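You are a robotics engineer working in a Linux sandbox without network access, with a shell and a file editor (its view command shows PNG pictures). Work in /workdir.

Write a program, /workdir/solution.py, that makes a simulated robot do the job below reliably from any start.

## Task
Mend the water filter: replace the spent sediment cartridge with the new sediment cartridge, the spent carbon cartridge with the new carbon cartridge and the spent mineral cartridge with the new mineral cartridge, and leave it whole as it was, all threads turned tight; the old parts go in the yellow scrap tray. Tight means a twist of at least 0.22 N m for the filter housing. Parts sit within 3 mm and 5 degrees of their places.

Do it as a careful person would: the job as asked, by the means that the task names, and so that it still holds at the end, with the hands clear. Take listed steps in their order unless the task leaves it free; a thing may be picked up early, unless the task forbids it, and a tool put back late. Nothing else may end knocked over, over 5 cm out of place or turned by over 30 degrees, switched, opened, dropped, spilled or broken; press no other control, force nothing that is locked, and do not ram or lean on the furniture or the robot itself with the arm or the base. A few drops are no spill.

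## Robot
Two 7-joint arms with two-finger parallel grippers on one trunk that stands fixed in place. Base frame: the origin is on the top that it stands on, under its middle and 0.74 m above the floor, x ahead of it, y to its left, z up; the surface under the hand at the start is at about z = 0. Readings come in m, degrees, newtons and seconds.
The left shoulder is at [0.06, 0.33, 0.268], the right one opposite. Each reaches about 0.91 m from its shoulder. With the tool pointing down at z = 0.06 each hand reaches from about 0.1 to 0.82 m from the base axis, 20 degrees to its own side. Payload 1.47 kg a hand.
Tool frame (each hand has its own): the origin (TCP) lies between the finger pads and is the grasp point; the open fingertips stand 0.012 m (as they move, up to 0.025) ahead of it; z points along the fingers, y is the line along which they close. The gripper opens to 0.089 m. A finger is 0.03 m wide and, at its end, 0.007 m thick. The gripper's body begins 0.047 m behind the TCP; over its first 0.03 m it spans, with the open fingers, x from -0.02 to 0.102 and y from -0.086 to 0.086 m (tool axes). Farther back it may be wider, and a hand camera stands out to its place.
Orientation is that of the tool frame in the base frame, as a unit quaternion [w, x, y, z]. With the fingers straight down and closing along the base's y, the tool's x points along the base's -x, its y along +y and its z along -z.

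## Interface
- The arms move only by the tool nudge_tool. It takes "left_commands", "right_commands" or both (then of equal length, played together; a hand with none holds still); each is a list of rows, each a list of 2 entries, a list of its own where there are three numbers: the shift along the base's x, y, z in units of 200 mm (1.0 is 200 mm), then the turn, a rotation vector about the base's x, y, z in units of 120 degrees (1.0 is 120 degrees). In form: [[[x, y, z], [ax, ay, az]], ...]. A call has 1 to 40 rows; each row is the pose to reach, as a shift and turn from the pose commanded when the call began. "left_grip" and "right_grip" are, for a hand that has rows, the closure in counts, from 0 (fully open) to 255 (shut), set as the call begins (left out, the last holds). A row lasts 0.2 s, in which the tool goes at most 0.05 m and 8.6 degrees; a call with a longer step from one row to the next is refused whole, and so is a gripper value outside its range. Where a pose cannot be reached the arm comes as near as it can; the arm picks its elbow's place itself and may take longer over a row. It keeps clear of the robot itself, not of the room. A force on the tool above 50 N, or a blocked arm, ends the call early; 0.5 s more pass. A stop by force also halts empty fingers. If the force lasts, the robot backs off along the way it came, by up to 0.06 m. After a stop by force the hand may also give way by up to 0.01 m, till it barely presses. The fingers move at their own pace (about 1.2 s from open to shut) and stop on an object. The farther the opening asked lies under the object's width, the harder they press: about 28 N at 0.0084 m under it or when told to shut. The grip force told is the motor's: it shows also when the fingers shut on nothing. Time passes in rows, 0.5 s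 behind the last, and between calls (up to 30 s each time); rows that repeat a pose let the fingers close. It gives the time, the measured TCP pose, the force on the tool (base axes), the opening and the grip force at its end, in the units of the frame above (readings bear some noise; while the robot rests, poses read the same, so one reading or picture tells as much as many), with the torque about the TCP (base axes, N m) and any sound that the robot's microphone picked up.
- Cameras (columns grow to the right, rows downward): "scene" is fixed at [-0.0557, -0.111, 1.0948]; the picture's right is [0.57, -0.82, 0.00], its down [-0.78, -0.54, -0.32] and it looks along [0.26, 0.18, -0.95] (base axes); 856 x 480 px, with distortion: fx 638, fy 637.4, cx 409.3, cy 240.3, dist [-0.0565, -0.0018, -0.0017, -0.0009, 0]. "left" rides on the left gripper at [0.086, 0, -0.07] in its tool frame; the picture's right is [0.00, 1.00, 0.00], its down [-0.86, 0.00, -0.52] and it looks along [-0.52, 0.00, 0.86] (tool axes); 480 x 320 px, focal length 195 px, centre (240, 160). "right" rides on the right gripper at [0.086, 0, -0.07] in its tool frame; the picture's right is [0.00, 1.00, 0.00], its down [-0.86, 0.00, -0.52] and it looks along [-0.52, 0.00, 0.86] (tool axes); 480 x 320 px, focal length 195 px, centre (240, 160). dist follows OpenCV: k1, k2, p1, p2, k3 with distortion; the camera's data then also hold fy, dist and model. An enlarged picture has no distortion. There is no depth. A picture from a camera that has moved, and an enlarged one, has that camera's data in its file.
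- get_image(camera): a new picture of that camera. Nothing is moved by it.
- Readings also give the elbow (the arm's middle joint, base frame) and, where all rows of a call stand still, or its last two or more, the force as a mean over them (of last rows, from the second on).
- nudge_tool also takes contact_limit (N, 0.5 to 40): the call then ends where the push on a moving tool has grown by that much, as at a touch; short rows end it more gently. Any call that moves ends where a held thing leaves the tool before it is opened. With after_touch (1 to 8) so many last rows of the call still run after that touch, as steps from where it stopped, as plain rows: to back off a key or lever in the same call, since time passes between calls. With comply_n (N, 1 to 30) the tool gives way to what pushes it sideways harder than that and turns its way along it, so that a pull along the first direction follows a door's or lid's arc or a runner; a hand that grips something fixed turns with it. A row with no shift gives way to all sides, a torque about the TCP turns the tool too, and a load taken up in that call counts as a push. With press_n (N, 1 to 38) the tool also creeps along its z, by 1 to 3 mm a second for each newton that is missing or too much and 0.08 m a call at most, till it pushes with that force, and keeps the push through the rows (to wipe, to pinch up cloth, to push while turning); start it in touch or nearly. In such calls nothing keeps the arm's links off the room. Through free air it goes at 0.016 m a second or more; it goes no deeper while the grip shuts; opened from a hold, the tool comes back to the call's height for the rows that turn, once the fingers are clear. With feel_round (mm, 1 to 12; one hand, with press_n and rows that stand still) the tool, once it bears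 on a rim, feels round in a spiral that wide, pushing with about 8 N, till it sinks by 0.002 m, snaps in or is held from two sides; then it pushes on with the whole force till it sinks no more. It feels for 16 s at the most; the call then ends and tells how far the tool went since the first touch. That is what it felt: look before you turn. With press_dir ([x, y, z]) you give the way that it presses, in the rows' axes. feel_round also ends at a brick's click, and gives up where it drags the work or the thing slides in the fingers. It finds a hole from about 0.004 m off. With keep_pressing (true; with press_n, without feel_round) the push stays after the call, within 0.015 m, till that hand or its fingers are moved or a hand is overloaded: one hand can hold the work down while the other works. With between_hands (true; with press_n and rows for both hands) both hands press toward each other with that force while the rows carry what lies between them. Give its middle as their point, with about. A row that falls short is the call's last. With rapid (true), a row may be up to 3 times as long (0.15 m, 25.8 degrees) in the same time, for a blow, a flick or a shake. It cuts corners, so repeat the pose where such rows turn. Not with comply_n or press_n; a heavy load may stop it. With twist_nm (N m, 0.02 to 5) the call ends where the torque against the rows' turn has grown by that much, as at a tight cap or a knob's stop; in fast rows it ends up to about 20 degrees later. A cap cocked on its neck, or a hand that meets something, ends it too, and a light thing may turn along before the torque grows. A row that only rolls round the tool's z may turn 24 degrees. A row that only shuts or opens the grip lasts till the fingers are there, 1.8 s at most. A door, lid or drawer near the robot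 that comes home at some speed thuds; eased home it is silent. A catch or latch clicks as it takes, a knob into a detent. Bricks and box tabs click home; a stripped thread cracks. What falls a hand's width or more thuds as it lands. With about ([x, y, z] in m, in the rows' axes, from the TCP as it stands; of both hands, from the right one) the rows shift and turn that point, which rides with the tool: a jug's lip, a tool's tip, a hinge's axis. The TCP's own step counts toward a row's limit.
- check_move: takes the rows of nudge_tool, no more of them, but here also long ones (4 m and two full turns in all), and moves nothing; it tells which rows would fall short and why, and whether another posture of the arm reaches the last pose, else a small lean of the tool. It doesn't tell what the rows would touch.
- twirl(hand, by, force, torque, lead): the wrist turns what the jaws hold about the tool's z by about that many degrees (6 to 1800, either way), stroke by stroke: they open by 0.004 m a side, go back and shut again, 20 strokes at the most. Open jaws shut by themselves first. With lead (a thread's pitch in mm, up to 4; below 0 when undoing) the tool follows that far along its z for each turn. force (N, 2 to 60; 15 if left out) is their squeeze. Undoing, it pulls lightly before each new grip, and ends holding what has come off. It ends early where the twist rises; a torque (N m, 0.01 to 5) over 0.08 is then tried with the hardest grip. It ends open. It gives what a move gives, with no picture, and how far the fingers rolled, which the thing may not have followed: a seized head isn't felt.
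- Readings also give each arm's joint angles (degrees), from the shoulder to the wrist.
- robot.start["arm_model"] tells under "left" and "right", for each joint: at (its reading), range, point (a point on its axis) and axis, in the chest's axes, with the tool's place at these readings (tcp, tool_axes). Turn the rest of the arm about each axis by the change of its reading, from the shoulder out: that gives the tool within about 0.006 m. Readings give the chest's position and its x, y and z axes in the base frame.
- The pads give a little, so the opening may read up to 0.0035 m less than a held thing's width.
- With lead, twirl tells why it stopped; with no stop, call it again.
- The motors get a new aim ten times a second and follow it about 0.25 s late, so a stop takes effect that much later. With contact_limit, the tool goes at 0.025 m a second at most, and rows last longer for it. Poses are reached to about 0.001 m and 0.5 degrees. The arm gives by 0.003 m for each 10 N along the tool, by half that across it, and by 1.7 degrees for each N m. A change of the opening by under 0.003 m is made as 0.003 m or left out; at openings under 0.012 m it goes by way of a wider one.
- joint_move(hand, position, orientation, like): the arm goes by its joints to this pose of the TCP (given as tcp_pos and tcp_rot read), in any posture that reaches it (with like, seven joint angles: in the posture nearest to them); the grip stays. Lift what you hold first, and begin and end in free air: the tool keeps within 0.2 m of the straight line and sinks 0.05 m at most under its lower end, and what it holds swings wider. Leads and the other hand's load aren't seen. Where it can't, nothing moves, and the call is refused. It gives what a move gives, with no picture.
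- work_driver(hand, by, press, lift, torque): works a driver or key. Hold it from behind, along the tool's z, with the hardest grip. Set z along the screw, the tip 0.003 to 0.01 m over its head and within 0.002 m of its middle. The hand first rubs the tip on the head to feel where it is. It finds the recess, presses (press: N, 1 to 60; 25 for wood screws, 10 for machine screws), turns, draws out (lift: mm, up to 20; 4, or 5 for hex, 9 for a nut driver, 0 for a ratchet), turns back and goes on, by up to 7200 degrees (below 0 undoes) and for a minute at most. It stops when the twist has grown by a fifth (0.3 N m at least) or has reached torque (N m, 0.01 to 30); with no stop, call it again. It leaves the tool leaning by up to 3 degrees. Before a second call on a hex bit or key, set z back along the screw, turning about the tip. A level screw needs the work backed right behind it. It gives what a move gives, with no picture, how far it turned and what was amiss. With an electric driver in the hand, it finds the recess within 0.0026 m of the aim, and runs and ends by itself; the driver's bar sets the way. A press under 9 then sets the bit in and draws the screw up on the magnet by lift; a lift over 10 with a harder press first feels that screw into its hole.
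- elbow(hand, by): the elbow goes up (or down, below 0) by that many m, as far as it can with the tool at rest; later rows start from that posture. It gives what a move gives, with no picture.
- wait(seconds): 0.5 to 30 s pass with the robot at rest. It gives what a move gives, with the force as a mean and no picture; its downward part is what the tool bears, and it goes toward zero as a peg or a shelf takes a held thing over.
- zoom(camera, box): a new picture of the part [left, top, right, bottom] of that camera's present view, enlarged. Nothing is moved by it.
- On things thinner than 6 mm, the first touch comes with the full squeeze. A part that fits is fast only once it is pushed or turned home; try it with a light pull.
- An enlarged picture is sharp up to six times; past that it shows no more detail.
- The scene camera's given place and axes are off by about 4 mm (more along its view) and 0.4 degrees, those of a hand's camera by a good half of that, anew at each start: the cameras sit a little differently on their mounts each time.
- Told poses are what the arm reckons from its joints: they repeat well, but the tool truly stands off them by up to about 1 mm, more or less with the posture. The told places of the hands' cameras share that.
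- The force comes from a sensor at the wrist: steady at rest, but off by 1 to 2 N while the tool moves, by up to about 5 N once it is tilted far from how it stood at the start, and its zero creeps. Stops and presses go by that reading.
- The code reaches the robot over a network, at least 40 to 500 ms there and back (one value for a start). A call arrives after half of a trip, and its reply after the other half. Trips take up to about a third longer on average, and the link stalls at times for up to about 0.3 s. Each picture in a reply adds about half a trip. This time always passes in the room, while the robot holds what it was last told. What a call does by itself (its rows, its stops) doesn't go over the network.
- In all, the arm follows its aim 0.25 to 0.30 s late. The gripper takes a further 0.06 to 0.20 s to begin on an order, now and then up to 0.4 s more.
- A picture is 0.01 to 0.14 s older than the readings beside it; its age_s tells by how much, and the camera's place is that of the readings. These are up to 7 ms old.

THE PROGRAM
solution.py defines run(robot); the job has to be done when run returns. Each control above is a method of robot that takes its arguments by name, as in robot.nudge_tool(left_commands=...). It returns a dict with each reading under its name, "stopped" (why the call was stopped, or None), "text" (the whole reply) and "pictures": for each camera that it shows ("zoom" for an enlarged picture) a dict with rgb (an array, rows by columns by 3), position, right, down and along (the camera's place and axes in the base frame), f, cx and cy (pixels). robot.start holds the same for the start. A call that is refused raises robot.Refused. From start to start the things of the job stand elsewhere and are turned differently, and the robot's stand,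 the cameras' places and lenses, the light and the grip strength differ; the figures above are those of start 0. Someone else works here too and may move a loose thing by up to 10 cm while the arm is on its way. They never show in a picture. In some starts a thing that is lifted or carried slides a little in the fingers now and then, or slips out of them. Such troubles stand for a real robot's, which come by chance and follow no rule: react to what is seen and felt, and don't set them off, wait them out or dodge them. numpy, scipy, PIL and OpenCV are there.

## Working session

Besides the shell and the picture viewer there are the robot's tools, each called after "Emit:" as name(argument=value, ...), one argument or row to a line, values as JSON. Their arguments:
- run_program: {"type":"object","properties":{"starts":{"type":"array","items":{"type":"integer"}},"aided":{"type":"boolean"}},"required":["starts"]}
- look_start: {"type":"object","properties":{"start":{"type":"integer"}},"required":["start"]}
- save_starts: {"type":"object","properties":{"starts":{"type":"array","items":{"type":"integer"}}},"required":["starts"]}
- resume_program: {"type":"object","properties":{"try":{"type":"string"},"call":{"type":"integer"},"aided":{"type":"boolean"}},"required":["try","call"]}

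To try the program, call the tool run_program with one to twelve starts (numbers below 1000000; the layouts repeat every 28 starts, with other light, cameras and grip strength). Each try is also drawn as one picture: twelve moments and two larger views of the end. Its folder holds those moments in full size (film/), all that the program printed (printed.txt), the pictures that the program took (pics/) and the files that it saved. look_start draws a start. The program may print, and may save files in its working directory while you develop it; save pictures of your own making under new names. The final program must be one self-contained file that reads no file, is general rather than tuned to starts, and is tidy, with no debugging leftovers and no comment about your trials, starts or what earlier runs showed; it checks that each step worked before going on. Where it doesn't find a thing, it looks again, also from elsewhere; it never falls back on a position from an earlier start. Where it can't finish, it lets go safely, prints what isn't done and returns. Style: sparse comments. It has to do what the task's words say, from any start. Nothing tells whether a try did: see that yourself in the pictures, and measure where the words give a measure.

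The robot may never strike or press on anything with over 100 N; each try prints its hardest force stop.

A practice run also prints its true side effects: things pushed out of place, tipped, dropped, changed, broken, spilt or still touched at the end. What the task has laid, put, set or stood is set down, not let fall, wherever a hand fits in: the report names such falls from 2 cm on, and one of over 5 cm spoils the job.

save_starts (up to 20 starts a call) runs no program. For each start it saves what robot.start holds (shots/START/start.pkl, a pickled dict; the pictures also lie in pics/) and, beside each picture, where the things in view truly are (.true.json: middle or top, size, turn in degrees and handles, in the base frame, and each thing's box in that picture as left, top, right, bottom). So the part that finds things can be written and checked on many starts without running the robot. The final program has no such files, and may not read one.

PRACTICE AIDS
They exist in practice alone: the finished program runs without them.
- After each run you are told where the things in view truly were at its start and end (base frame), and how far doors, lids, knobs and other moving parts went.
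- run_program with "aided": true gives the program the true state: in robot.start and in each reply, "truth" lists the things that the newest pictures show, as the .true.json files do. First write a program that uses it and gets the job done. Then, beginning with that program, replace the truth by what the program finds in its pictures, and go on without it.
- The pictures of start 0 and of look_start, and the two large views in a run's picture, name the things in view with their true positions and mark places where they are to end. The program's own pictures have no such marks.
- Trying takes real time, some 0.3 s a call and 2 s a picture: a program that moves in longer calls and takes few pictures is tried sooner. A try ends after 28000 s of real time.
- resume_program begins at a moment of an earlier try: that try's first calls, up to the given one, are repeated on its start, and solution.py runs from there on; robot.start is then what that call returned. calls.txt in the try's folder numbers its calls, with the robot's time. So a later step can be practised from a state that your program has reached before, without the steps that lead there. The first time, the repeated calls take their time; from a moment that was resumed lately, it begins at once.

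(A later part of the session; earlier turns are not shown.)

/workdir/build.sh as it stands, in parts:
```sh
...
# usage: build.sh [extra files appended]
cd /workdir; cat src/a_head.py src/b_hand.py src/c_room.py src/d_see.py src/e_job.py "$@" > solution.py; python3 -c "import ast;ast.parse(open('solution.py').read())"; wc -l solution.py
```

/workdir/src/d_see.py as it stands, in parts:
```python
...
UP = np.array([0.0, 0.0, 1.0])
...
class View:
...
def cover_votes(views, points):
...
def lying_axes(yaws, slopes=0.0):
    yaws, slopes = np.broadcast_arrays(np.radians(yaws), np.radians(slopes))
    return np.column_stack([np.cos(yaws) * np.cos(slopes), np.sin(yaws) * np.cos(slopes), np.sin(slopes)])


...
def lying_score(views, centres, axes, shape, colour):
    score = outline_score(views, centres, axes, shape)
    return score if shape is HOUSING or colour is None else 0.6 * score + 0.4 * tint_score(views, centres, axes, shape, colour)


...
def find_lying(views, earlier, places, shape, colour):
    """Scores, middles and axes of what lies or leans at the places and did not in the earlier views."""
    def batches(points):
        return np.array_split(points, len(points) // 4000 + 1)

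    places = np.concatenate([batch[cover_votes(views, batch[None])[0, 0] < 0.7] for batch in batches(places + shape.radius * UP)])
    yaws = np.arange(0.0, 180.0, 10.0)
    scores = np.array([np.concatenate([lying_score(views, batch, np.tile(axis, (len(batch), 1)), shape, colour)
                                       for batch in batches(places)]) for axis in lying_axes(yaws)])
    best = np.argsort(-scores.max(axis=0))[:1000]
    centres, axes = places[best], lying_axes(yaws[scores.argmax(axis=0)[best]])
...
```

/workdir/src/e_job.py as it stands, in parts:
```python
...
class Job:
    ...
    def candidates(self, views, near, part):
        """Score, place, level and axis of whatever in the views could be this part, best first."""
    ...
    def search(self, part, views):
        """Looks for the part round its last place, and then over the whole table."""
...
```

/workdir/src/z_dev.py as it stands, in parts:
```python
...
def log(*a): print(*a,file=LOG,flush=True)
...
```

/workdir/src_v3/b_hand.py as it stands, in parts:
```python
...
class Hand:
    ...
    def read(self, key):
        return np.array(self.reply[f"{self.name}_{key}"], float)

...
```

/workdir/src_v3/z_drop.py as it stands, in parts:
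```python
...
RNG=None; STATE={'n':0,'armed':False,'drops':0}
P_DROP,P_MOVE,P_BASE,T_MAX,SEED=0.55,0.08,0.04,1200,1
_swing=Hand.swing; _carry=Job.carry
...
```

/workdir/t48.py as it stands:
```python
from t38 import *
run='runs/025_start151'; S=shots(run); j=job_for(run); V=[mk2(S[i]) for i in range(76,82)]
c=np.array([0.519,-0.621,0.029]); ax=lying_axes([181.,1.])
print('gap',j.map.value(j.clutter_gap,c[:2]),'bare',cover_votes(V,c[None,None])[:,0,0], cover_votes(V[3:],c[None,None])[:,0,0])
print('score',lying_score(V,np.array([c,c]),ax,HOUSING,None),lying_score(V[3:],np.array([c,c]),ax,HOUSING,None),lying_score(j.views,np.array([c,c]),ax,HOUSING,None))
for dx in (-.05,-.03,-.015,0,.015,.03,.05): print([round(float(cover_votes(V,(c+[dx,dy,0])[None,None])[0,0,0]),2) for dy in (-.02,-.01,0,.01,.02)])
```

View /workdir/pics/a.png

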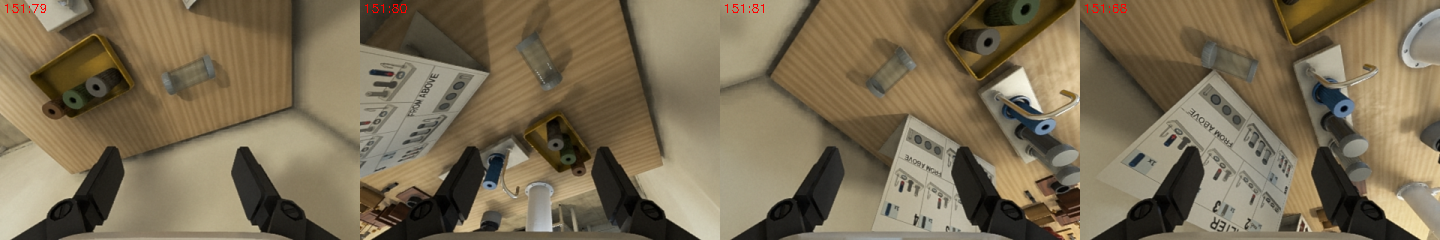

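```bash
cd /workdir && python3 - <<'E'
def sub(path, old, new):
    s=open(path).read(); assert s.count(old)==1,(path,old[:50],s.count(old)); open(path,'w').write(s.replace(old,new))
D='src/d_see.py'
sub(D,'''    def batches(points):
        return np.array_split(points, len(points) // 4000 + 1)

    places = np.concatenate([batch[cover_votes(views, batch[None])[0, 0] < 0.7] for batch in batches(places + shape.radius * UP)])
    yaws = np.arange(0.0, 180.0, 10.0)
    scores = np.array([np.concatenate([lying_score(views, batch, np.tile(axis, (len(batch), 1)), shape, colour)
                                       for batch in batches(places)]) for axis in lying_axes(yaws)])
''','''    places, yaws = places + shape.radius * UP, np.arange(0.0, 180.0, 10.0)
    scores = np.zeros((len(yaws), len(places)))
    for row, axis in zip(scores, lying_axes(yaws)):
        # The table shows through the middle of a housing, but not through its ends.
        body = places + np.outer((-1.0, 0.0, 1.0), (shape.height / 2 - 0.008) * axis)[:, None]
        likely = np.flatnonzero(cover_votes(views, body)[0].min(axis=0) < 0.7)
        for batch in np.array_split(likely, len(likely) // 4000 + 1):
            row[batch] = lying_score(views, places[batch], np.tile(axis, (len(batch), 1)), shape, colour)
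''')
E
./build.sh; cat >> t48.py <<'E'
part=j.housings[2]; part.missing=True; t0=time.time()
print(j.candidates(V,c[:2],part),time.time()-t0)
E
head -5 t1.py; python3 t48.py | tail -2; cat b2.py
```

```text
1393 solution.py
from ds import *
import time
exec(''.join(open(f'src/{n}.py').read() for n in ('a_head','b_hand','c_room','d_see','e_job')))
def truth(S):
    T={}
[0.0, 0.0, 0.0, 0.0, 0.0]
[(np.float64(0.8163434655138467), array([ 0.23088557, -0.56256912]), np.float64(0.02352310470998598), array([-0.70082572, -0.07376393, -0.70950841])), (np.float64(0.7926678785323857), array([ 0.33833751, -0.30712476]), np.float64(0.1597145047511874), array([0.19711012, 0.11290994, 0.97385776])), (np.float64(0.7411532233834112), array([ 0.51736181, -0.61904907]), np.float64(0.0038156626103747517), array([-0.99919434, -0.00361475, -0.03996992])), (np.float64(0.5623182583771055), array([ 0.31721655, -0.56941469]), np.float64(0.01137075008033606), array([ 0.81543465, -0.05160382,  0.57654434])), (np.float64(0.5568276943771089), array([ 0.31587351, -0.56960825]), np.float64(0.010662951089430262), array([ 0.80556648, -0.06110877,  0.5893457 ])), (np.float64(0.5353788240599304), array([ 0.33194834, -0.54915886]), np.float64(-0.002488514893039074), array([-0.02449446, -0.90473209, -0.42527622])), (np.float64(0.4858672595470444), array([ 0.26942911, -0.53521912]), np.float64(0.004631121772481029), array([ 0.02117227, -0.88574266, -0.46369351]))] 24.71890878677368
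from t38 import *
import t1, multiprocessing as mp
B=pickle.load(open('bench.pkl','rb')); which=sys.argv[1]
for a in sys.argv[2:]: exec(a,t1.__dict__)
def work(run):
    j=job_for(run); C=pickle.load(open(run+'/cases.pkl','rb')); S=shots(run); out=[]
    for r,k in B:
        if r!=run: continue
        c=C[k]; part=load(j,c); j.map_filter(); t=c['truth']
        if (part.shape is HOUSING)!=(which=='H'): continue
        V=[mk2(S[i]) for i in c['shots']]; t0=time.time()
        F=j.candidates(V,(c['low']+c['high'])/2,part); e=[dist(f[1],t['centre'][:2]) for f in F]
        g=max([f[0] for f,d in zip(F,e) if d<0.015 and f[3] is not None],default=0); b=max([f[0] for f,d in zip(F,e) if d>0.03 or f[3] is None],default=0)
        out.append((run[5:].replace('_start','/'),k,part.name[:9],t['tilt'],round(g,2),round(b,2),time.time()-t0))
    return out
with mp.Pool(2) as P: O=sum(P.map(work,sorted({r for r,k in B}),1),[])
g=np.array([o[4] for o in O]); b=np.array([o[5] for o in O])
print(sys.argv[1:],len(O),'first',np.sum(g>b),'found',np.sum(g>0),'margin',np.percentile(g-b,[10,25,50]).round(2),'false',np.percentile(b,[50,75,90]).round(2),'time',np.mean([o[6] for o in O]).round(1))
print('  ',[o[:6] for o in O if o[4]<o[5]+0.1])
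```

```bash
cd /workdir && python3 - <<'E'
def sub(path, old, new):
    s=open(path).read(); assert s.count(old)==1,(path,old[:50],s.count(old)); open(path,'w').write(s.replace(old,new))
sub('src/d_see.py','''        for batch in np.array_split(likely, len(likely) // 4000 + 1):
''','''        for batch in (likely[i:i + 4000] for i in range(0, len(likely), 4000)):
''')
sub('src/z_drop.py','0.55,0.08,0.04,1200,1','0.45,0.06,0.03,1300,2')
E
./build.sh src/z_dev.py src/z_drop.py
```

```text
1502 solution.py
```

Emit:
run_program(
  starts=[151,143,136,162,163,164,165,166,167,168,169,170],
  aided=true,
)

```text
start 151: the program ran to its end; ended at 150 s after 97 calls; force stops 0; side effects: filter sediment old was dropped, not set down; picture: runs/026_start151/film.png
truly, at the start (base frame, m): new sediment cartridge middle [0.143, -0.089, 0.05], turned 10.0 degrees; new carbon cartridge middle [0.211, -0.244, 0.05], turned 169.0 degrees; new mineral cartridge middle [0.331, 0.024, 0.05], turned 171.0 degrees; filter housing middle [0.32, -0.12, 0.091], turned -90.0 degrees; filter housing middle [0.32, -0.22, 0.091], turned -90.0 degrees; filter housing middle [0.32, -0.32, 0.091], turned -90.0 degrees; spent sediment cartridge middle [0.32, -0.12, 0.08], turned -90.0 degrees; spent carbon cartridge middle [0.32, -0.22, 0.08], turned -90.0 degrees; spent mineral cartridge middle [0.32, -0.32, 0.08], turned -90.0 degrees; yellow scrap tray middle [0.26, -0.534, 0.018], turned -86.0 degrees; water filter leaflet middle [0.608, -0.264, 0.133], turned -76.0 degrees; water filter base middle [0.32, -0.24, 0.088], turned -90.0 degrees; mill top board middle [0.31, 0.19, 0.017], turned -90.0 degrees
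truly, at the end (base frame, m): new sediment cartridge middle [0.143, -0.089, 0.05], turned 10.0 degrees; new carbon cartridge middle [0.211, -0.244, 0.05], turned 169.0 degrees; new mineral cartridge middle [0.331, 0.024, 0.05], turned 171.0 degrees; filter housing middle [0.199, 0.019, 0.061], turned -155.0 degrees; filter housing middle [0.32, -0.22, 0.091], turned -90.0 degrees; filter housing middle [0.32, -0.32, 0.091], turned -90.0 degrees; spent sediment cartridge middle [0.275, -0.277, 0.08], turned -127.0 degrees; spent carbon cartridge middle [0.32, -0.22, 0.08], turned -90.0 degrees; spent mineral cartridge middle [0.32, -0.32, 0.08], turned -90.0 degrees; yellow scrap tray top [0.26, -0.534, 0.004], turned -86.0 degrees
Stopped: no way to take the spent sediment cartridge
Not done: the spent sediment cartridge is not in the tray; the spent carbon cartridge is not in the tray; the spent mineral cartridge is not in the tray; the new sediment cartridge is not in its place; the new carbon cartridge is not in its place; the new mineral cartridge is not in its place; the sediment housing is not tightened on a new cartridge; the carbon housing is not tightened on a new cartridge; the mineral housing is not tightened on a new cartridge
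elbow -0.4169 time 149.6

start 143: the program ran to its end; ended at 1623 s after 917 calls; force stops 0; side effects: filter sediment old was dropped, not set down; picture: runs/026_start143/film.png
truly, at the start (base frame, m): new sediment cartridge middle [0.12, 0.028, 0.05], turned 39.0 degrees; new carbon cartridge middle [0.389, 0.081, 0.05], turned 89.0 degrees; new mineral cartridge middle [0.394, -0.013, 0.05], turned -168.0 degrees; filter housing middle [0.32, -0.12, 0.091], turned -90.0 degrees; filter housing middle [0.32, -0.22, 0.091], turned -90.0 degrees; filter housing middle [0.32, -0.32, 0.091], turned -90.0 degrees; spent sediment cartridge middle [0.32, -0.12, 0.08], turned -90.0 degrees; spent carbon cartridge middle [0.32, -0.22, 0.08], turned -90.0 degrees; spent mineral cartridge middle [0.32, -0.32, 0.08], turned -90.0 degrees; water filter leaflet middle [0.58, -0.168, 0.133], turned -91.0 degrees; water filter base middle [0.32, -0.24, 0.088], turned -90.0 degrees; yellow scrap tray middle [0.209, -0.526, 0.018], turned -82.0 degrees; mill top board middle [0.31, 0.19, 0.017], turned -90.0 degrees; spindle bridge middle [0.425, 0.22, 0.01], turned -90.0 degrees
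truly, at the end (base frame, m): new sediment cartridge middle [0.32, -0.12, 0.08], turned 103.0 degrees; new carbon cartridge middle [0.319, -0.219, 0.08], turned 45.0 degrees; new mineral cartridge middle [0.318, -0.32, 0.08], turned -150.0 degrees; filter housing middle [0.32, -0.12, 0.091], turned 179.0 degrees; filter housing middle [0.319, -0.22, 0.091], turned 108.0 degrees; filter housing middle [0.319, -0.32, 0.091], turned -131.0 degrees; spent sediment cartridge middle [0.213, -0.528, 0.024], turned -25.0 degrees; spent carbon cartridge middle [0.134, -0.56, 0.054], turned 33.0 degrees; spent mineral cartridge middle [0.28, -0.537, 0.054], turned 164.0 degrees; yellow scrap tray top [0.204, -0.518, 0.004], turned -79.0 degrees
LLLLLLLLLLThe filter is mended.
elbow -0.565 time 1623.3

start 136: the program ran to its end; ended at 455 s after 215 calls; force stops 0; side effects: filter sediment old was dropped, not set down; picture: runs/026_start136/film.png
truly, at the start (base frame, m): new sediment cartridge middle [0.481, 0.04, 0.05], turned -98.0 degrees; new carbon cartridge middle [0.446, -0.173, 0.05], turned -24.0 degrees; new mineral cartridge middle [0.191, 0.034, 0.05], turned -95.0 degrees; filter housing middle [0.32, -0.02, 0.091], turned -90.0 degrees; filter housing middle [0.32, -0.12, 0.091], turned -90.0 degrees; filter housing middle [0.32, -0.22, 0.091], turned -90.0 degrees; spent sediment cartridge middle [0.32, -0.02, 0.08], turned -90.0 degrees; spent carbon cartridge middle [0.32, -0.12, 0.08], turned -90.0 degrees; spent mineral cartridge middle [0.32, -0.22, 0.08], turned -90.0 degrees; water filter leaflet middle [0.639, -0.034, 0.133], turned -93.0 degrees; yellow scrap tray middle [0.257, -0.442, 0.018], turned -83.0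 degrees; water filter base middle [0.32, -0.14, 0.088], turned -90.0 degrees; spindle bridge middle [0.425, 0.32, 0.01], turned -90.0 degrees; mill top board middle [0.31, 0.29, 0.017], turned -90.0 degrees
truly, at the end (base frame, m): new sediment cartridge middle [0.485, 0.041, 0.05], turned -100.0 degrees; new carbon cartridge middle [0.446, -0.173, 0.05], turned -24.0 degrees; new mineral cartridge middle [0.191, 0.034, 0.05], turned -95.0 degrees; filter housing middle [0.14, -0.08, 0.061], turned 160.0 degrees; filter housing middle [0.32, -0.12, 0.091], turned -90.0 degrees; filter housing middle [0.32, -0.22, 0.091], turned -90.0 degrees; spent sediment cartridge middle [0.16, -0.334, 0.02], turned -177.0 degrees; spent carbon cartridge middle [0.32, -0.12, 0.08], turned -90.0 degrees; spent mineral cartridge middle [0.32, -0.22, 0.08], turned -90.0 degrees; yellow scrap tray top [0.257, -0.448, 0.004], turned -81.0 degrees
LLLStopped: no way to take the spent sediment cartridge
Not done: the spent sediment cartridge is not in the tray; the spent carbon cartridge is not in the tray; the spent mineral cartridge is not in the tray; the new sediment cartridge is not in its place; the new carbon cartridge is not in its place; the new mineral cartridge is not in its place; the sediment housing is not tightened on a new cartridge; the carbon housing is not tightened on a new cartridge; the mineral housing is not tightened on a new cartridge
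elbow -0.448 time 454.9

start 162: the program ran to its end; ended at 1121 s after 497 calls; force stops 0; side effects: filter housing on the floor; picture: runs/026_start162/film.png
truly, at the start (base frame, m): new sediment cartridge middle [0.076, 0.197, 0.05], turned 158.0 degrees; new carbon cartridge middle [0.38, 0.155, 0.05], turned 14.0 degrees; new mineral cartridge middle [0.22, 0.408, 0.05], turned 159.0 degrees; filter housing middle [0.27, 0.23, 0.091], turned -90.0 degrees; filter housing middle [0.27, 0.13, 0.091], turned -90.0 degrees; filter housing middle [0.27, 0.03, 0.091], turned -90.0 degrees; spent sediment cartridge middle [0.27, 0.23, 0.08], turned -90.0 degrees; spent carbon cartridge middle [0.27, 0.13, 0.08], turned -90.0 degrees; spent mineral cartridge middle [0.27, 0.03, 0.08], turned -90.0 degrees; yellow scrap tray top [0.251, -0.207, 0.004], turned -108.0 degrees; spindle bridge middle [0.375, 0.57, 0.01], turned -90.0 degrees; mill top board middle [0.26, 0.54, 0.017], turned -90.0 degrees; water filter base middle [0.27, 0.11, 0.088], turned -90.0 degrees; grounds drawer middle [0.383, 0.71, 0.028], turned -90.0 degrees; mill back wall middle [0.24, 0.645, 0.031], turned 0.0 degrees; water filter leaflet middle [0.56, 0.25, 0.133], turned -81.0 degrees
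truly, at the end (base frame, m): new sediment cartridge middle [0.27, 0.23, 0.08], turned -176.0 degrees; new carbon cartridge middle [0.38, 0.155, 0.05], turned 14.0 degrees; new mineral cartridge middle [0.209, 0.491, 0.03], turned -175.0 degrees; filter housing middle [0.269, 0.23, 0.091], turned 79.0 degrees; filter housing middle [0.27, 0.03, 0.091], turned -90.0 degrees; spent sediment cartridge middle [0.322, -0.201, 0.054], turned -111.0 degrees; spent carbon cartridge middle [0.269, 0.13, 0.08], turned -90.0 degrees; spent mineral cartridge middle [0.27, 0.03, 0.08], turned -90.0 degrees; yellow scrap tray top [0.251, -0.207, 0.004], turned -108.0 degrees
LLLEVENT 656.6 left slip; 1113 carbon ho 90 BAD [-0.82, -0.183, -0.711]; Stopped: cannot find the carbon housing
Not done: the spent carbon cartridge is not in the tray; the spent mineral cartridge is not in the tray; the new carbon cartridge is not in its place; the new mineral cartridge is not in its place; the carbon housing is not tightened on a new cartridge; the mineral housing is not tightened on a new cartridge
elbow -0.3501 time 1120.6

start 163: the program ran to its end; ended at 2262 s after 1374 calls; force stops 0; side effects: filter carbon old was dropped, not set down; picture: runs/026_start163/film.png
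truly, at the start (base frame, m): new sediment cartridge middle [0.143, 0.129, 0.05], turned 130.0 degrees; new carbon cartridge middle [0.068, 0.174, 0.05], turned -68.0 degrees; new mineral cartridge middle [0.389, 0.216, 0.05], turned 154.0 degrees; filter housing middle [0.32, 0.08, 0.091], turned -90.0 degrees; filter housing middle [0.32, -0.02, 0.091], turned -90.0 degrees; filter housing middle [0.32, -0.12, 0.091], turned -90.0 degrees; spent sediment cartridge middle [0.32, 0.08, 0.08], turned -90.0 degrees; spent carbon cartridge middle [0.32, -0.02, 0.08], turned -90.0 degrees; spent mineral cartridge middle [0.32, -0.12, 0.08], turned -90.0 degrees; yellow scrap tray top [0.282, -0.333, 0.004], turned -93.0 degrees; water filter base middle [0.32, -0.04, 0.088], turned -90.0 degrees; water filter leaflet middle [0.631, 0.001, 0.133], turned -85.0 degrees; yellow scrap tray middle [0.282, -0.333, 0.018], turned -93.0 degrees; mill top board middle [0.31, 0.39, 0.017], turned -90.0 degrees; spindle bridge middle [0.425, 0.42, 0.01], turned -90.0 degrees
truly, at the end (base frame, m): new sediment cartridge middle [0.32, 0.079, 0.08], turned 152.0 degrees; new carbon cartridge middle [0.319, -0.021, 0.08], turned -34.0 degrees; new mineral cartridge middle [0.389, 0.216, 0.05], turned 154.0 degrees; filter housing middle [0.32, 0.08, 0.091], turned -117.0 degrees; filter housing middle [0.32, -0.02, 0.091], turned -96.0 degrees; filter housing middle [0.159, 0.022, 0.061], turned 164.0 degrees; spent sediment cartridge middle [0.321, -0.35, 0.024], turned -85.0 degrees; spent carbon cartridge middle [0.232, -0.389, 0.024], turned -169.0 degrees; spent mineral cartridge middle [0.502, -0.5, 0.05], turned -165.0 degrees; yellow scrap tray top [0.273, -0.364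, 0.004], turned -79.0 degrees
base; LLLLLLLStopped: the mineral stage keeps going wrong
Not done: the spent mineral cartridge is not in the tray; the new mineral cartridge is not in its place; the mineral housing is not tightened on a new cartridge
elbow -0.455 time 2261.4

start 164: the program ran to its end; ended at 1592 s after 860 calls; force stops 0; side effects: filter housing was dropped, not set down; filter mineral was dropped, not set down; filter housing was dropped, not set down; picture: runs/026_start164/film.png
truly, at the start (base frame, m): new sediment cartridge middle [0.481, 0.04, 0.05], turned -98.0 degrees; new carbon cartridge middle [0.446, -0.173, 0.05], turned -24.0 degrees; new mineral cartridge middle [0.191, 0.034, 0.05], turned -95.0 degrees; filter housing middle [0.32, -0.02, 0.091], turned -90.0 degrees; filter housing middle [0.32, -0.12, 0.091], turned -90.0 degrees; filter housing middle [0.32, -0.22, 0.091], turned -90.0 degrees; spent sediment cartridge middle [0.32, -0.02, 0.08], turned -90.0 degrees; spent carbon cartridge middle [0.32, -0.12, 0.08], turned -90.0 degrees; spent mineral cartridge middle [0.32, -0.22, 0.08], turned -90.0 degrees; yellow scrap tray top [0.257, -0.442, 0.004], turned -83.0 degrees; water filter leaflet middle [0.639, -0.034, 0.133], turned -93.0 degrees; water filter base middle [0.32, -0.14, 0.088], turned -90.0 degrees; yellow scrap tray middle [0.257, -0.442, 0.018], turned -83.0 degrees
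truly, at the end (base frame, m): new sediment cartridge middle [0.32, -0.021, 0.08], turned 7.0 degrees; new carbon cartridge middle [0.321, -0.12, 0.08], turned -23.0 degrees; new mineral cartridge middle [0.321, -0.22, 0.08], turned -95.0 degrees; filter housing middle [0.32, -0.02, 0.091], turned -98.0 degrees; filter housing middle [0.32, -0.12, 0.091], turned 180.0 degrees; filter housing middle [0.32, -0.22, 0.091], turned 70.0 degrees; spent sediment cartridge middle [0.261, -0.476, 0.054], turned 170.0 degrees; spent carbon cartridge middle [0.318, -0.412, 0.054], turned -71.0 degrees; spent mineral cartridge middle [0.195, -0.485, 0.054], turned -163.0 degrees; yellow scrap tray top [0.258, -0.44, 0.004], turned -83.0 degrees
LLLLLEVENT 1376.2 right slip; LThe filter is mended.
elbow -0.5428 time 1591.9

start 165: the program ran to its end; ended at 1727 s after 783 calls; force stops 0; side effects: none; picture: runs/026_start165/film.png
truly, at the start (base frame, m): new sediment cartridge middle [0.311, 0.0, 0.05], turned 130.0 degrees; new carbon cartridge middle [0.172, -0.184, 0.05], turned 116.0 degrees; new mineral cartridge middle [0.471, -0.178, 0.05], turned 103.0 degrees; filter housing middle [0.32, -0.12, 0.091], turned -90.0 degrees; filter housing middle [0.32, -0.22, 0.091], turned -90.0 degrees; filter housing middle [0.32, -0.32, 0.091], turned -90.0 degrees; spent sediment cartridge middle [0.32, -0.12, 0.08], turned -90.0 degrees; spent carbon cartridge middle [0.32, -0.22, 0.08], turned -90.0 degrees; spent mineral cartridge middle [0.32, -0.32, 0.08], turned -90.0 degrees; yellow scrap tray top [0.241, -0.564, 0.004], turned -115.0 degrees; water filter leaflet middle [0.64, -0.135, 0.133], turned -85.0 degrees; yellow scrap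 tray middle [0.241, -0.564, 0.018], turned -115.0 degrees; water filter base middle [0.32, -0.24, 0.088], turned -90.0 degrees; spindle bridge middle [0.425, 0.22, 0.01], turned -90.0 degrees; mill top board middle [0.31, 0.19, 0.017], turned -90.0 degrees
truly, at the end (base frame, m): new sediment cartridge middle [0.32, -0.119, 0.08], turned 25.0 degrees; new carbon cartridge middle [0.32, -0.22, 0.08], turned 104.0 degrees; new mineral cartridge middle [0.321, -0.319, 0.08], turned 115.0 degrees; filter housing middle [0.32, -0.12, 0.091], turned -174.0 degrees; filter housing middle [0.32, -0.22, 0.091], turned -103.0 degrees; filter housing middle [0.32, -0.32, 0.091], turned -132.0 degrees; spent sediment cartridge middle [0.285, -0.587, 0.024], turned -116.0 degrees; spent carbon cartridge middle [0.167, -0.562, 0.054], turned 167.0 degrees; spent mineral cartridge middle [0.191, -0.509, 0.054], turned 109.0 degrees; yellow scrap tray top [0.241, -0.564, 0.004], turned -115.0 degrees
LLLLLLLThe filter is mended.
elbow -0.6121 time 1726.6

start 166: the program ran to its end; ended at 1621 s after 804 calls; force stops 0; side effects: none; picture: runs/026_start166/film.png
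truly, at the start (base frame, m): new sediment cartridge middle [0.238, 0.306, 0.05], turned 30.0 degrees; new carbon cartridge middle [0.128, 0.166, 0.05], turned 134.0 degrees; new mineral cartridge middle [0.353, 0.311, 0.05], turned -133.0 degrees; filter housing middle [0.32, 0.18, 0.091], turned -90.0 degrees; filter housing middle [0.32, 0.08, 0.091], turned -90.0 degrees; filter housing middle [0.32, -0.02, 0.091], turned -90.0 degrees; spent sediment cartridge middle [0.32, 0.18, 0.08], turned -90.0 degrees; spent carbon cartridge middle [0.32, 0.08, 0.08], turned -90.0 degrees; spent mineral cartridge middle [0.32, -0.02, 0.08], turned -90.0 degrees; yellow scrap tray top [0.27, -0.255, 0.004], turned -67.0 degrees; water filter base middle [0.32, 0.06, 0.088], turned -90.0 degrees; mill top board middle [0.31, 0.49, 0.017], turned -90.0 degrees; spindle bridge middle [0.425, 0.52, 0.01], turned -90.0 degrees; water filter leaflet middle [0.622, 0.057, 0.133], turned -78.0 degrees; mill back wall middle [0.29, 0.595, 0.031], turned 0.0 degrees; mill side wall middle [0.29, 0.645, 0.031], turned -90.0 degrees
truly, at the end (base frame, m): new sediment cartridge middle [0.319, 0.18, 0.08], turned 21.0 degrees; new carbon cartridge middle [0.319, 0.081, 0.08], turned -19.0 degrees; new mineral cartridge middle [0.319, -0.019, 0.08], turned -78.0 degrees; filter housing middle [0.319, 0.18, 0.091], turned -156.0 degrees; filter housing middle [0.319, 0.08, 0.091], turned -143.0 degrees; filter housing middle [0.319, -0.02, 0.091], turned -174.0 degrees; spent sediment cartridge middle [0.342, -0.257, 0.054], turned -136.0 degrees; spent carbon cartridge middle [0.319, -0.204, 0.054], turned -110.0 degrees; spent mineral cartridge middle [0.28, -0.283, 0.054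], turned -132.0 degrees; yellow scrap tray top [0.27, -0.255, 0.004], turned -67.0 degrees
L382 new sedim None BAD None; EVENT 440.3 left slip; LLEVENT 815.9 left slip; LLLThe filter is mended.
elbow -0.3629 time 1621.3

start 167: the program ran to its end; ended at 1331 s after 626 calls; force stops 0; side effects: none; picture: runs/026_start167/film.png
truly, at the start (base frame, m): new sediment cartridge middle [0.12, -0.095, 0.05], turned -64.0 degrees; new carbon cartridge middle [0.286, -0.017, 0.05], turned -98.0 degrees; new mineral cartridge middle [0.295, 0.073, 0.05], turned 3.0 degrees; filter housing middle [0.32, -0.12, 0.091], turned -90.0 degrees; filter housing middle [0.32, -0.22, 0.091], turned -90.0 degrees; filter housing middle [0.32, -0.32, 0.091], turned -90.0 degrees; spent sediment cartridge middle [0.32, -0.12, 0.08], turned -90.0 degrees; spent carbon cartridge middle [0.32, -0.22, 0.08], turned -90.0 degrees; spent mineral cartridge middle [0.32, -0.32, 0.08], turned -90.0 degrees; yellow scrap tray top [0.216, -0.545, 0.004], turned -97.0 degrees; yellow scrap tray middle [0.216, -0.545, 0.018], turned -97.0 degrees; water filter base middle [0.32, -0.24, 0.088], turned -90.0 degrees; mill top board middle [0.31, 0.19, 0.017], turned -90.0 degrees; water filter leaflet middle [0.601, -0.236, 0.133], turned -74.0 degrees; spindle bridge middle [0.425, 0.22, 0.01], turned -90.0 degrees
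truly, at the end (base frame, m): new sediment cartridge middle [0.319, -0.12, 0.08], turned -103.0 degrees; new carbon cartridge middle [0.286, -0.017, 0.05], turned -98.0 degrees; new mineral cartridge middle [0.295, 0.073, 0.05], turned 3.0 degrees; filter housing middle [0.32, -0.12, 0.091], turned 162.0 degrees; filter housing middle [0.012, -0.204, 0.029], turned -165.0 degrees; filter housing middle [0.32, -0.32, 0.091], turned -90.0 degrees; spent sediment cartridge middle [0.261, -0.557, 0.024], turned -97.0 degrees; spent carbon cartridge middle [0.32, -0.22, 0.08], turned -90.0 degrees; spent mineral cartridge middle [0.32, -0.32, 0.08], turned -90.0 degrees; yellow scrap tray top [0.216, -0.545, 0.004], turned -97.0 degrees
LLL1323 carbon ho 89 BAD [0.012, -0.204, 0.029]; Stopped: cannot find the carbon housing
Not done: the spent carbon cartridge is not in the tray; the spent mineral cartridge is not in the tray; the new carbon cartridge is not in its place; the new mineral cartridge is not in its place; the carbon housing is not tightened on a new cartridge; the mineral housing is not tightened on a new cartridge
elbow -0.545 time 1331.3

start 168: the program ran to its end; ended at 858 s after 495 calls; force stops 0; side effects: none; picture: runs/026_start168/film.png
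truly, at the start (base frame, m): new sediment cartridge middle [0.275, 0.272, 0.05], turned 168.0 degrees; new carbon cartridge middle [0.204, 0.124, 0.05], turned 22.0 degrees; new mineral cartridge middle [0.156, 0.258, 0.05], turned -35.0 degrees; filter housing middle [0.32, 0.08, 0.091], turned -90.0 degrees; filter housing middle [0.32, -0.02, 0.091], turned -90.0 degrees; filter housing middle [0.32, -0.12, 0.091], turned -90.0 degrees; spent sediment cartridge middle [0.32, 0.08, 0.08], turned -90.0 degrees; spent carbon cartridge middle [0.32, -0.02, 0.08], turned -90.0 degrees; spent mineral cartridge middle [0.32, -0.12, 0.08], turned -90.0 degrees; yellow scrap tray top [0.344, -0.37, 0.004], turned -100.0 degrees; water filter leaflet middle [0.575, 0.017, 0.133], turned -104.0 degrees; yellow scrap tray middle [0.344, -0.37, 0.018], turned -100.0 degrees; water filter base middle [0.32, -0.04, 0.088], turned -90.0 degrees; mill top board middle [0.31, 0.39, 0.017], turned -90.0 degrees; spindle bridge middle [0.425, 0.42, 0.01], turned -90.0 degrees
truly, at the end (base frame, m): new sediment cartridge middle [0.32, 0.079, 0.08], turned -176.0 degrees; new carbon cartridge middle [0.319, -0.02, 0.08], turned 23.0 degrees; new mineral cartridge middle [0.32, -0.119, 0.08], turned 46.0 degrees; filter housing middle [0.32, 0.08, 0.091], turned 4.0 degrees; filter housing middle [0.32, -0.02, 0.091], turned -176.0 degrees; filter housing middle [0.32, -0.12, 0.091], turned 2.0 degrees; spent sediment cartridge middle [0.342, -0.397, 0.054], turned -159.0 degrees; spent carbon cartridge middle [0.407, -0.409, 0.054], turned -154.0 degrees; spent mineral cartridge middle [0.416, -0.352, 0.054], turned -73.0 degrees; yellow scrap tray top [0.344, -0.37, 0.004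], turned -100.0 degrees
LLThe filter is mended.
elbow -0.4712 time 858.3

start 169: the program ran to its end; ended at 1563 s after 804 calls; force stops 4, the hardest at 52 N; side effects: mill side was pushed out of place; mill drawer was pushed out of place; mill side was pushed out of place; mill back was pushed out of place; mill top was pushed out of place; mill leaflet was pushed out of place; picture: runs/026_start169/film.png
truly, at the start (base frame, m): new sediment cartridge middle [0.246, 0.369, 0.05], turned -92.0 degrees; new carbon cartridge middle [0.318, 0.338, 0.05], turned -86.0 degrees; new mineral cartridge middle [0.076, 0.128, 0.05], turned 125.0 degrees; filter housing middle [0.22, 0.23, 0.091], turned -90.0 degrees; filter housing middle [0.22, 0.13, 0.091], turned -90.0 degrees; filter housing middle [0.22, 0.03, 0.091], turned -90.0 degrees; spent sediment cartridge middle [0.22, 0.23, 0.08], turned -90.0 degrees; spent carbon cartridge middle [0.22, 0.13, 0.08], turned -90.0 degrees; spent mineral cartridge middle [0.22, 0.03, 0.08], turned -90.0 degrees; yellow scrap tray top [0.303, -0.212, 0.004], turned -82.0 degrees; water filter leaflet middle [0.517, 0.22, 0.133], turned -81.0 degrees; spindle bridge middle [0.325, 0.57, 0.01], turned -90.0 degrees; water filter base middle [0.22, 0.11, 0.088], turned -90.0 degrees; grounds drawer middle [0.333, 0.71, 0.028], turned -90.0 degrees; yellow scrap tray middle [0.303, -0.212, 0.018], turned -82.0 degrees; mill side wall middle [0.19, 0.745, 0.031], turned -90.0 degrees
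truly, at the end (base frame, m): new sediment cartridge middle [0.217, 0.231, 0.08], turned 163.0 degrees; new carbon cartridge middle [0.287, 0.773, 0.023], turned 49.0 degrees; new mineral cartridge middle [0.076, 0.128, 0.05], turned 125.0 degrees; filter housing middle [0.218, 0.231, 0.091], turned 29.0 degrees; filter housing middle [0.357, 0.144, 0.061], turned -172.0 degrees; filter housing middle [0.219, 0.031, 0.091], turned -90.0 degrees; spent sediment cartridge middle [0.364, -0.174, 0.054], turned -102.0 degrees; spent carbon cartridge middle [0.373, -0.231, 0.054], turned -112.0 degrees; spent mineral cartridge middle [0.219, 0.031, 0.08], turned -90.0 degrees; yellow scrap tray top [0.303, -0.212, 0.004], turned -82.0 degrees
EVENT 92.0 left slip; LLEVENT 417.4 left slip; LLLLLLEVENT 1388.6 left slip; EVENT 1389.7 left slip; 1469 new carbo 90 BAD [0.284, 0.694, 0.023]; 1549 new carbo 90 BAD [0.287, 0.773, 0.023]; Stopped: no way to take the new carbon cartridge
Not done: the spent mineral cartridge is not in the tray; the new carbon cartridge is not in its place; the new mineral cartridge is not in its place; the carbon housing is not tightened on a new cartridge; the mineral housing is not tightened on a new cartridge
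elbow -0.335 time 1562.7

start 170: the program ran to its end; ended at 611 s after 294 calls; force stops 0; side effects: none; picture: runs/026_start170/film.png
truly, at the start (base frame, m): new sediment cartridge middle [0.325, -0.009, 0.05], turned 114.0 degrees; new carbon cartridge middle [0.139, 0.017, 0.05], turned -46.0 degrees; new mineral cartridge middle [0.193, -0.315, 0.05], turned -34.0 degrees; filter housing middle [0.32, -0.12, 0.091], turned -90.0 degrees; filter housing middle [0.32, -0.22, 0.091], turned -90.0 degrees; filter housing middle [0.32, -0.32, 0.091], turned -90.0 degrees; spent sediment cartridge middle [0.32, -0.12, 0.08], turned -90.0 degrees; spent carbon cartridge middle [0.32, -0.22, 0.08], turned -90.0 degrees; spent mineral cartridge middle [0.32, -0.32, 0.08], turned -90.0 degrees; yellow scrap tray middle [0.244, -0.517, 0.018], turned -88.0 degrees; water filter leaflet middle [0.632, -0.237, 0.133], turned -84.0 degrees; water filter base middle [0.32, -0.24, 0.088], turned -90.0 degrees; mill top board middle [0.31, 0.19, 0.017], turned -90.0 degrees
truly, at the end (base frame, m): new sediment cartridge middle [0.32, -0.12, 0.08], turned 111.0 degrees; new carbon cartridge middle [0.139, 0.017, 0.05], turned -46.0 degrees; new mineral cartridge middle [0.191, -0.319, 0.05], turned -32.0 degrees; filter housing middle [0.32, -0.12, 0.091], turned 180.0 degrees; filter housing middle [0.192, -0.258, 0.029], turned 66.0 degrees; filter housing middle [0.32, -0.32, 0.091], turned -90.0 degrees; spent sediment cartridge middle [0.175, -0.555, 0.054], turned 168.0 degrees; spent carbon cartridge middle [0.321, -0.22, 0.08], turned -91.0 degrees; spent mineral cartridge middle [0.32, -0.32, 0.08], turned -90.0 degrees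; yellow scrap tray top [0.244, -0.517, 0.004], turned -88.0 degrees
LLStopped: no way to take the carbon housing
Not done: the spent carbon cartridge is not in the tray; the spent mineral cartridge is not in the tray; the new carbon cartridge is not in its place; the new mineral cartridge is not in its place; the carbon housing is not tightened on a new cartridge; the mineral housing is not tightened on a new cartridge
elbow -0.4862 time 611.2
```

```bash
cd /workdir && cat > t49.py <<'E'
import re,glob,numpy as np
for r in sorted(glob.glob('runs/02[0-6]_*')):
    try: L=open(r+'/log.txt').read().split('\n')
    except Exception: continue
    P=lambda l:np.array(re.search(r'p=\[(.*?)\]',l)[1].split(','),float)
    for i,l in enumerate(L):
        if 'left the tool' in l and 'p=[' in l:
            j=max(k for k in range(i) if 'grip\': 255' in L[k] and 'p=[' in L[k])
            pl=next((L[k] for k in range(i,0,-1) if L[k].startswith('PLAN')),'')
            m=re.search(r'<(.*?) \[.*?\] (\S+) (\S+)',pl)
            a,b=P(L[j]),P(l)
            res=next((x for x in L[i:] if x.startswith(('SEARCH'))),'')
            m2=re.search(r'<.*? \[(.*?)\] (\S+) (\S+)',res)
            xy=np.array(m2[1].split(),float) if m2 else b[:2]*np.nan
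            print(r[5:8]+r[-3:],m[1][:14].ljust(14),'foot',m[2],'up' if m[3].startswith('None') else 'LY','rise %.2f side %.2f'%(b[2]-a[2],np.linalg.norm(b[:2]-a[:2])),'swing' if 'n=0' in l else 'rows ','->',m2 and ('stands' if m2[3].startswith('None') else 'LIES  '),m2 and m2[2],'off %.2f'%np.linalg.norm(xy-b[:2]),'LOST' if 'raised' in res else '')
E
python3 t49.py
```

```text
020108 new mineral ca foot 0.000 up rise 0.08 side 0.00 rows  -> stands 0.000 off 0.00 
020111 new mineral ca foot 0.000 up rise 0.22 side 0.18 swing -> stands 0.000 off 0.10 
021108 sediment housi foot 0.030 up rise 0.02 side 0.19 rows  -> LIES   0.000 off 0.12 
021111 new mineral ca foot 0.000 up rise 0.09 side 0.00 rows  -> stands 0.000 off 0.00 
021117 new sediment c foot 0.000 up rise 0.22 side 0.12 swing -> LIES   0.000 off 0.12 
021118 new mineral ca foot 0.000 up rise 0.19 side 0.00 rows  -> stands 0.000 off 0.00 
021119 mineral housin foot 0.000 up rise 0.11 side 0.00 rows  -> stands 0.000 off 0.00 
022129 new sediment c foot 0.000 up rise 0.20 side 0.11 swing -> LIES   0.000 off 0.11 
022129 new sediment c foot 0.000 LY rise 0.12 side 0.00 rows  -> LIES   0.000 off 0.02 
022129 new sediment c foot 0.000 LY rise 0.17 side 0.01 rows  -> LIES   0.000 off 0.08 
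022130 new sediment c foot 0.000 up rise 0.14 side 0.00 rows  -> LIES   0.000 off 0.10 
022130 new sediment c foot 0.000 LY rise 0.15 side 0.34 rows  -> stands 0.000 off 0.01 
023128 sediment housi foot 0.000 LY rise 0.10 side 0.08 rows  -> LIES   0.000 off 0.07 
023128 sediment housi foot 0.000 up rise 0.21 side 0.11 swing -> LIES   0.000 off 0.14 
023128 sediment housi foot 0.000 up rise 0.18 side 0.00 rows  -> stands 0.000 off 0.00 
023128 new carbon car foot 0.000 up rise 0.20 side 0.11 swing -> LIES   0.000 off 0.18 
023128 spent mineral  foot 0.000 up rise 0.09 side 0.00 rows  -> stands 0.000 off 0.00 
023134 sediment housi foot 0.000 up rise 0.16 side 0.00 rows  -> stands 0.000 off 0.01 
023134 spent mineral  foot 0.030 up rise 0.19 side 0.04 swing -> stands 0.030 off 0.25 
023135 spent sediment foot 0.030 up rise 0.11 side 0.00 rows  -> stands 0.030 off 0.00 
023135 new sediment c foot 0.000 up rise 0.08 side 0.00 rows  -> stands 0.000 off 0.00 
023135 carbon housing foot 0.000 LY rise 0.20 side 0.00 rows  -> LIES   0.000 off 0.07 
024133 spent carbon c foot 0.030 up rise 0.08 side 0.00 rows  -> stands 0.030 off 0.00 
024133 carbon housing foot 0.000 LY rise 0.22 side 0.03 swing -> LIES   0.000 off 0.12 
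024133 carbon housing foot 0.000 up rise 0.16 side 0.00 rows  -> LIES   0.000 off 0.17 
024134 spent sediment foot 0.030 up rise 0.09 side 0.00 rows  -> stands 0.030 off 0.00 
024134 sediment housi foot 0.000 LY rise 0.25 side 0.24 swing -> LIES   0.000 off 0.13 
024134 sediment housi foot 0.000 LY rise 0.27 side 0.29 rows  -> LIES   0.000 off 0.15 
024134 new carbon car foot 0.000 up rise 0.10 side 0.00 rows  -> LIES   0.013 off 0.05 
024134 spent carbon c foot 0.030 up rise 0.11 side 0.00 rows  -> stands 0.030 off 0.00 
024137 spent carbon c foot -0.002 LY rise 0.20 side 0.00 rows  -> LIES   0.000 off 0.08 
024140 new carbon car foot 0.000 up rise 0.15 side 0.00 rows  -> LIES   0.034 off 0.07 
024140 spent mineral  foot 0.000 up rise 0.20 side 0.00 rows  -> stands 0.000 off 0.00 
024142 spent sediment foot 0.030 up rise 0.09 side 0.00 rows  -> stands 0.030 off 0.00 
025151 mineral housin foot 0.000 up rise 0.10 side 0.00 rows  -> LIES   0.000 off 0.07 
025157 carbon housing foot 0.000 up rise 0.21 side 0.11 swing -> LIES   0.000 off 0.12 
025160 carbon housing foot 0.030 up rise 0.12 side 0.18 rows  -> LIES   0.000 off 0.09 
026162 carbon housing foot 0.030 up rise 0.16 side 0.17 swing -> stands 0.030 off 0.00 LOST
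026164 mineral housin foot 0.000 LY rise 0.20 side 0.00 rows  -> LIES   0.000 off 0.03 
026166 sediment housi foot 0.000 up rise 0.12 side 0.00 rows  -> LIES   0.000 off 0.09 
026166 carbon housing foot 0.030 up rise 0.16 side 0.16 swing -> LIES   0.000 off 0.07 
026169 sediment housi foot 0.030 up rise 0.14 side 0.00 rows  -> stands 0.036 off 0.00 
026169 new sediment c foot 0.000 LY rise 0.24 side 0.03 swing -> LIES   0.000 off 0.13 
026169 new carbon car foot 0.000 up rise 0.12 side 0.49 rows  -> LIES   0.021 off 0.22 
026169 new carbon car foot 0.000 up rise 0.12 side 0.48 swing -> LIES   0.021 off 0.23 
```

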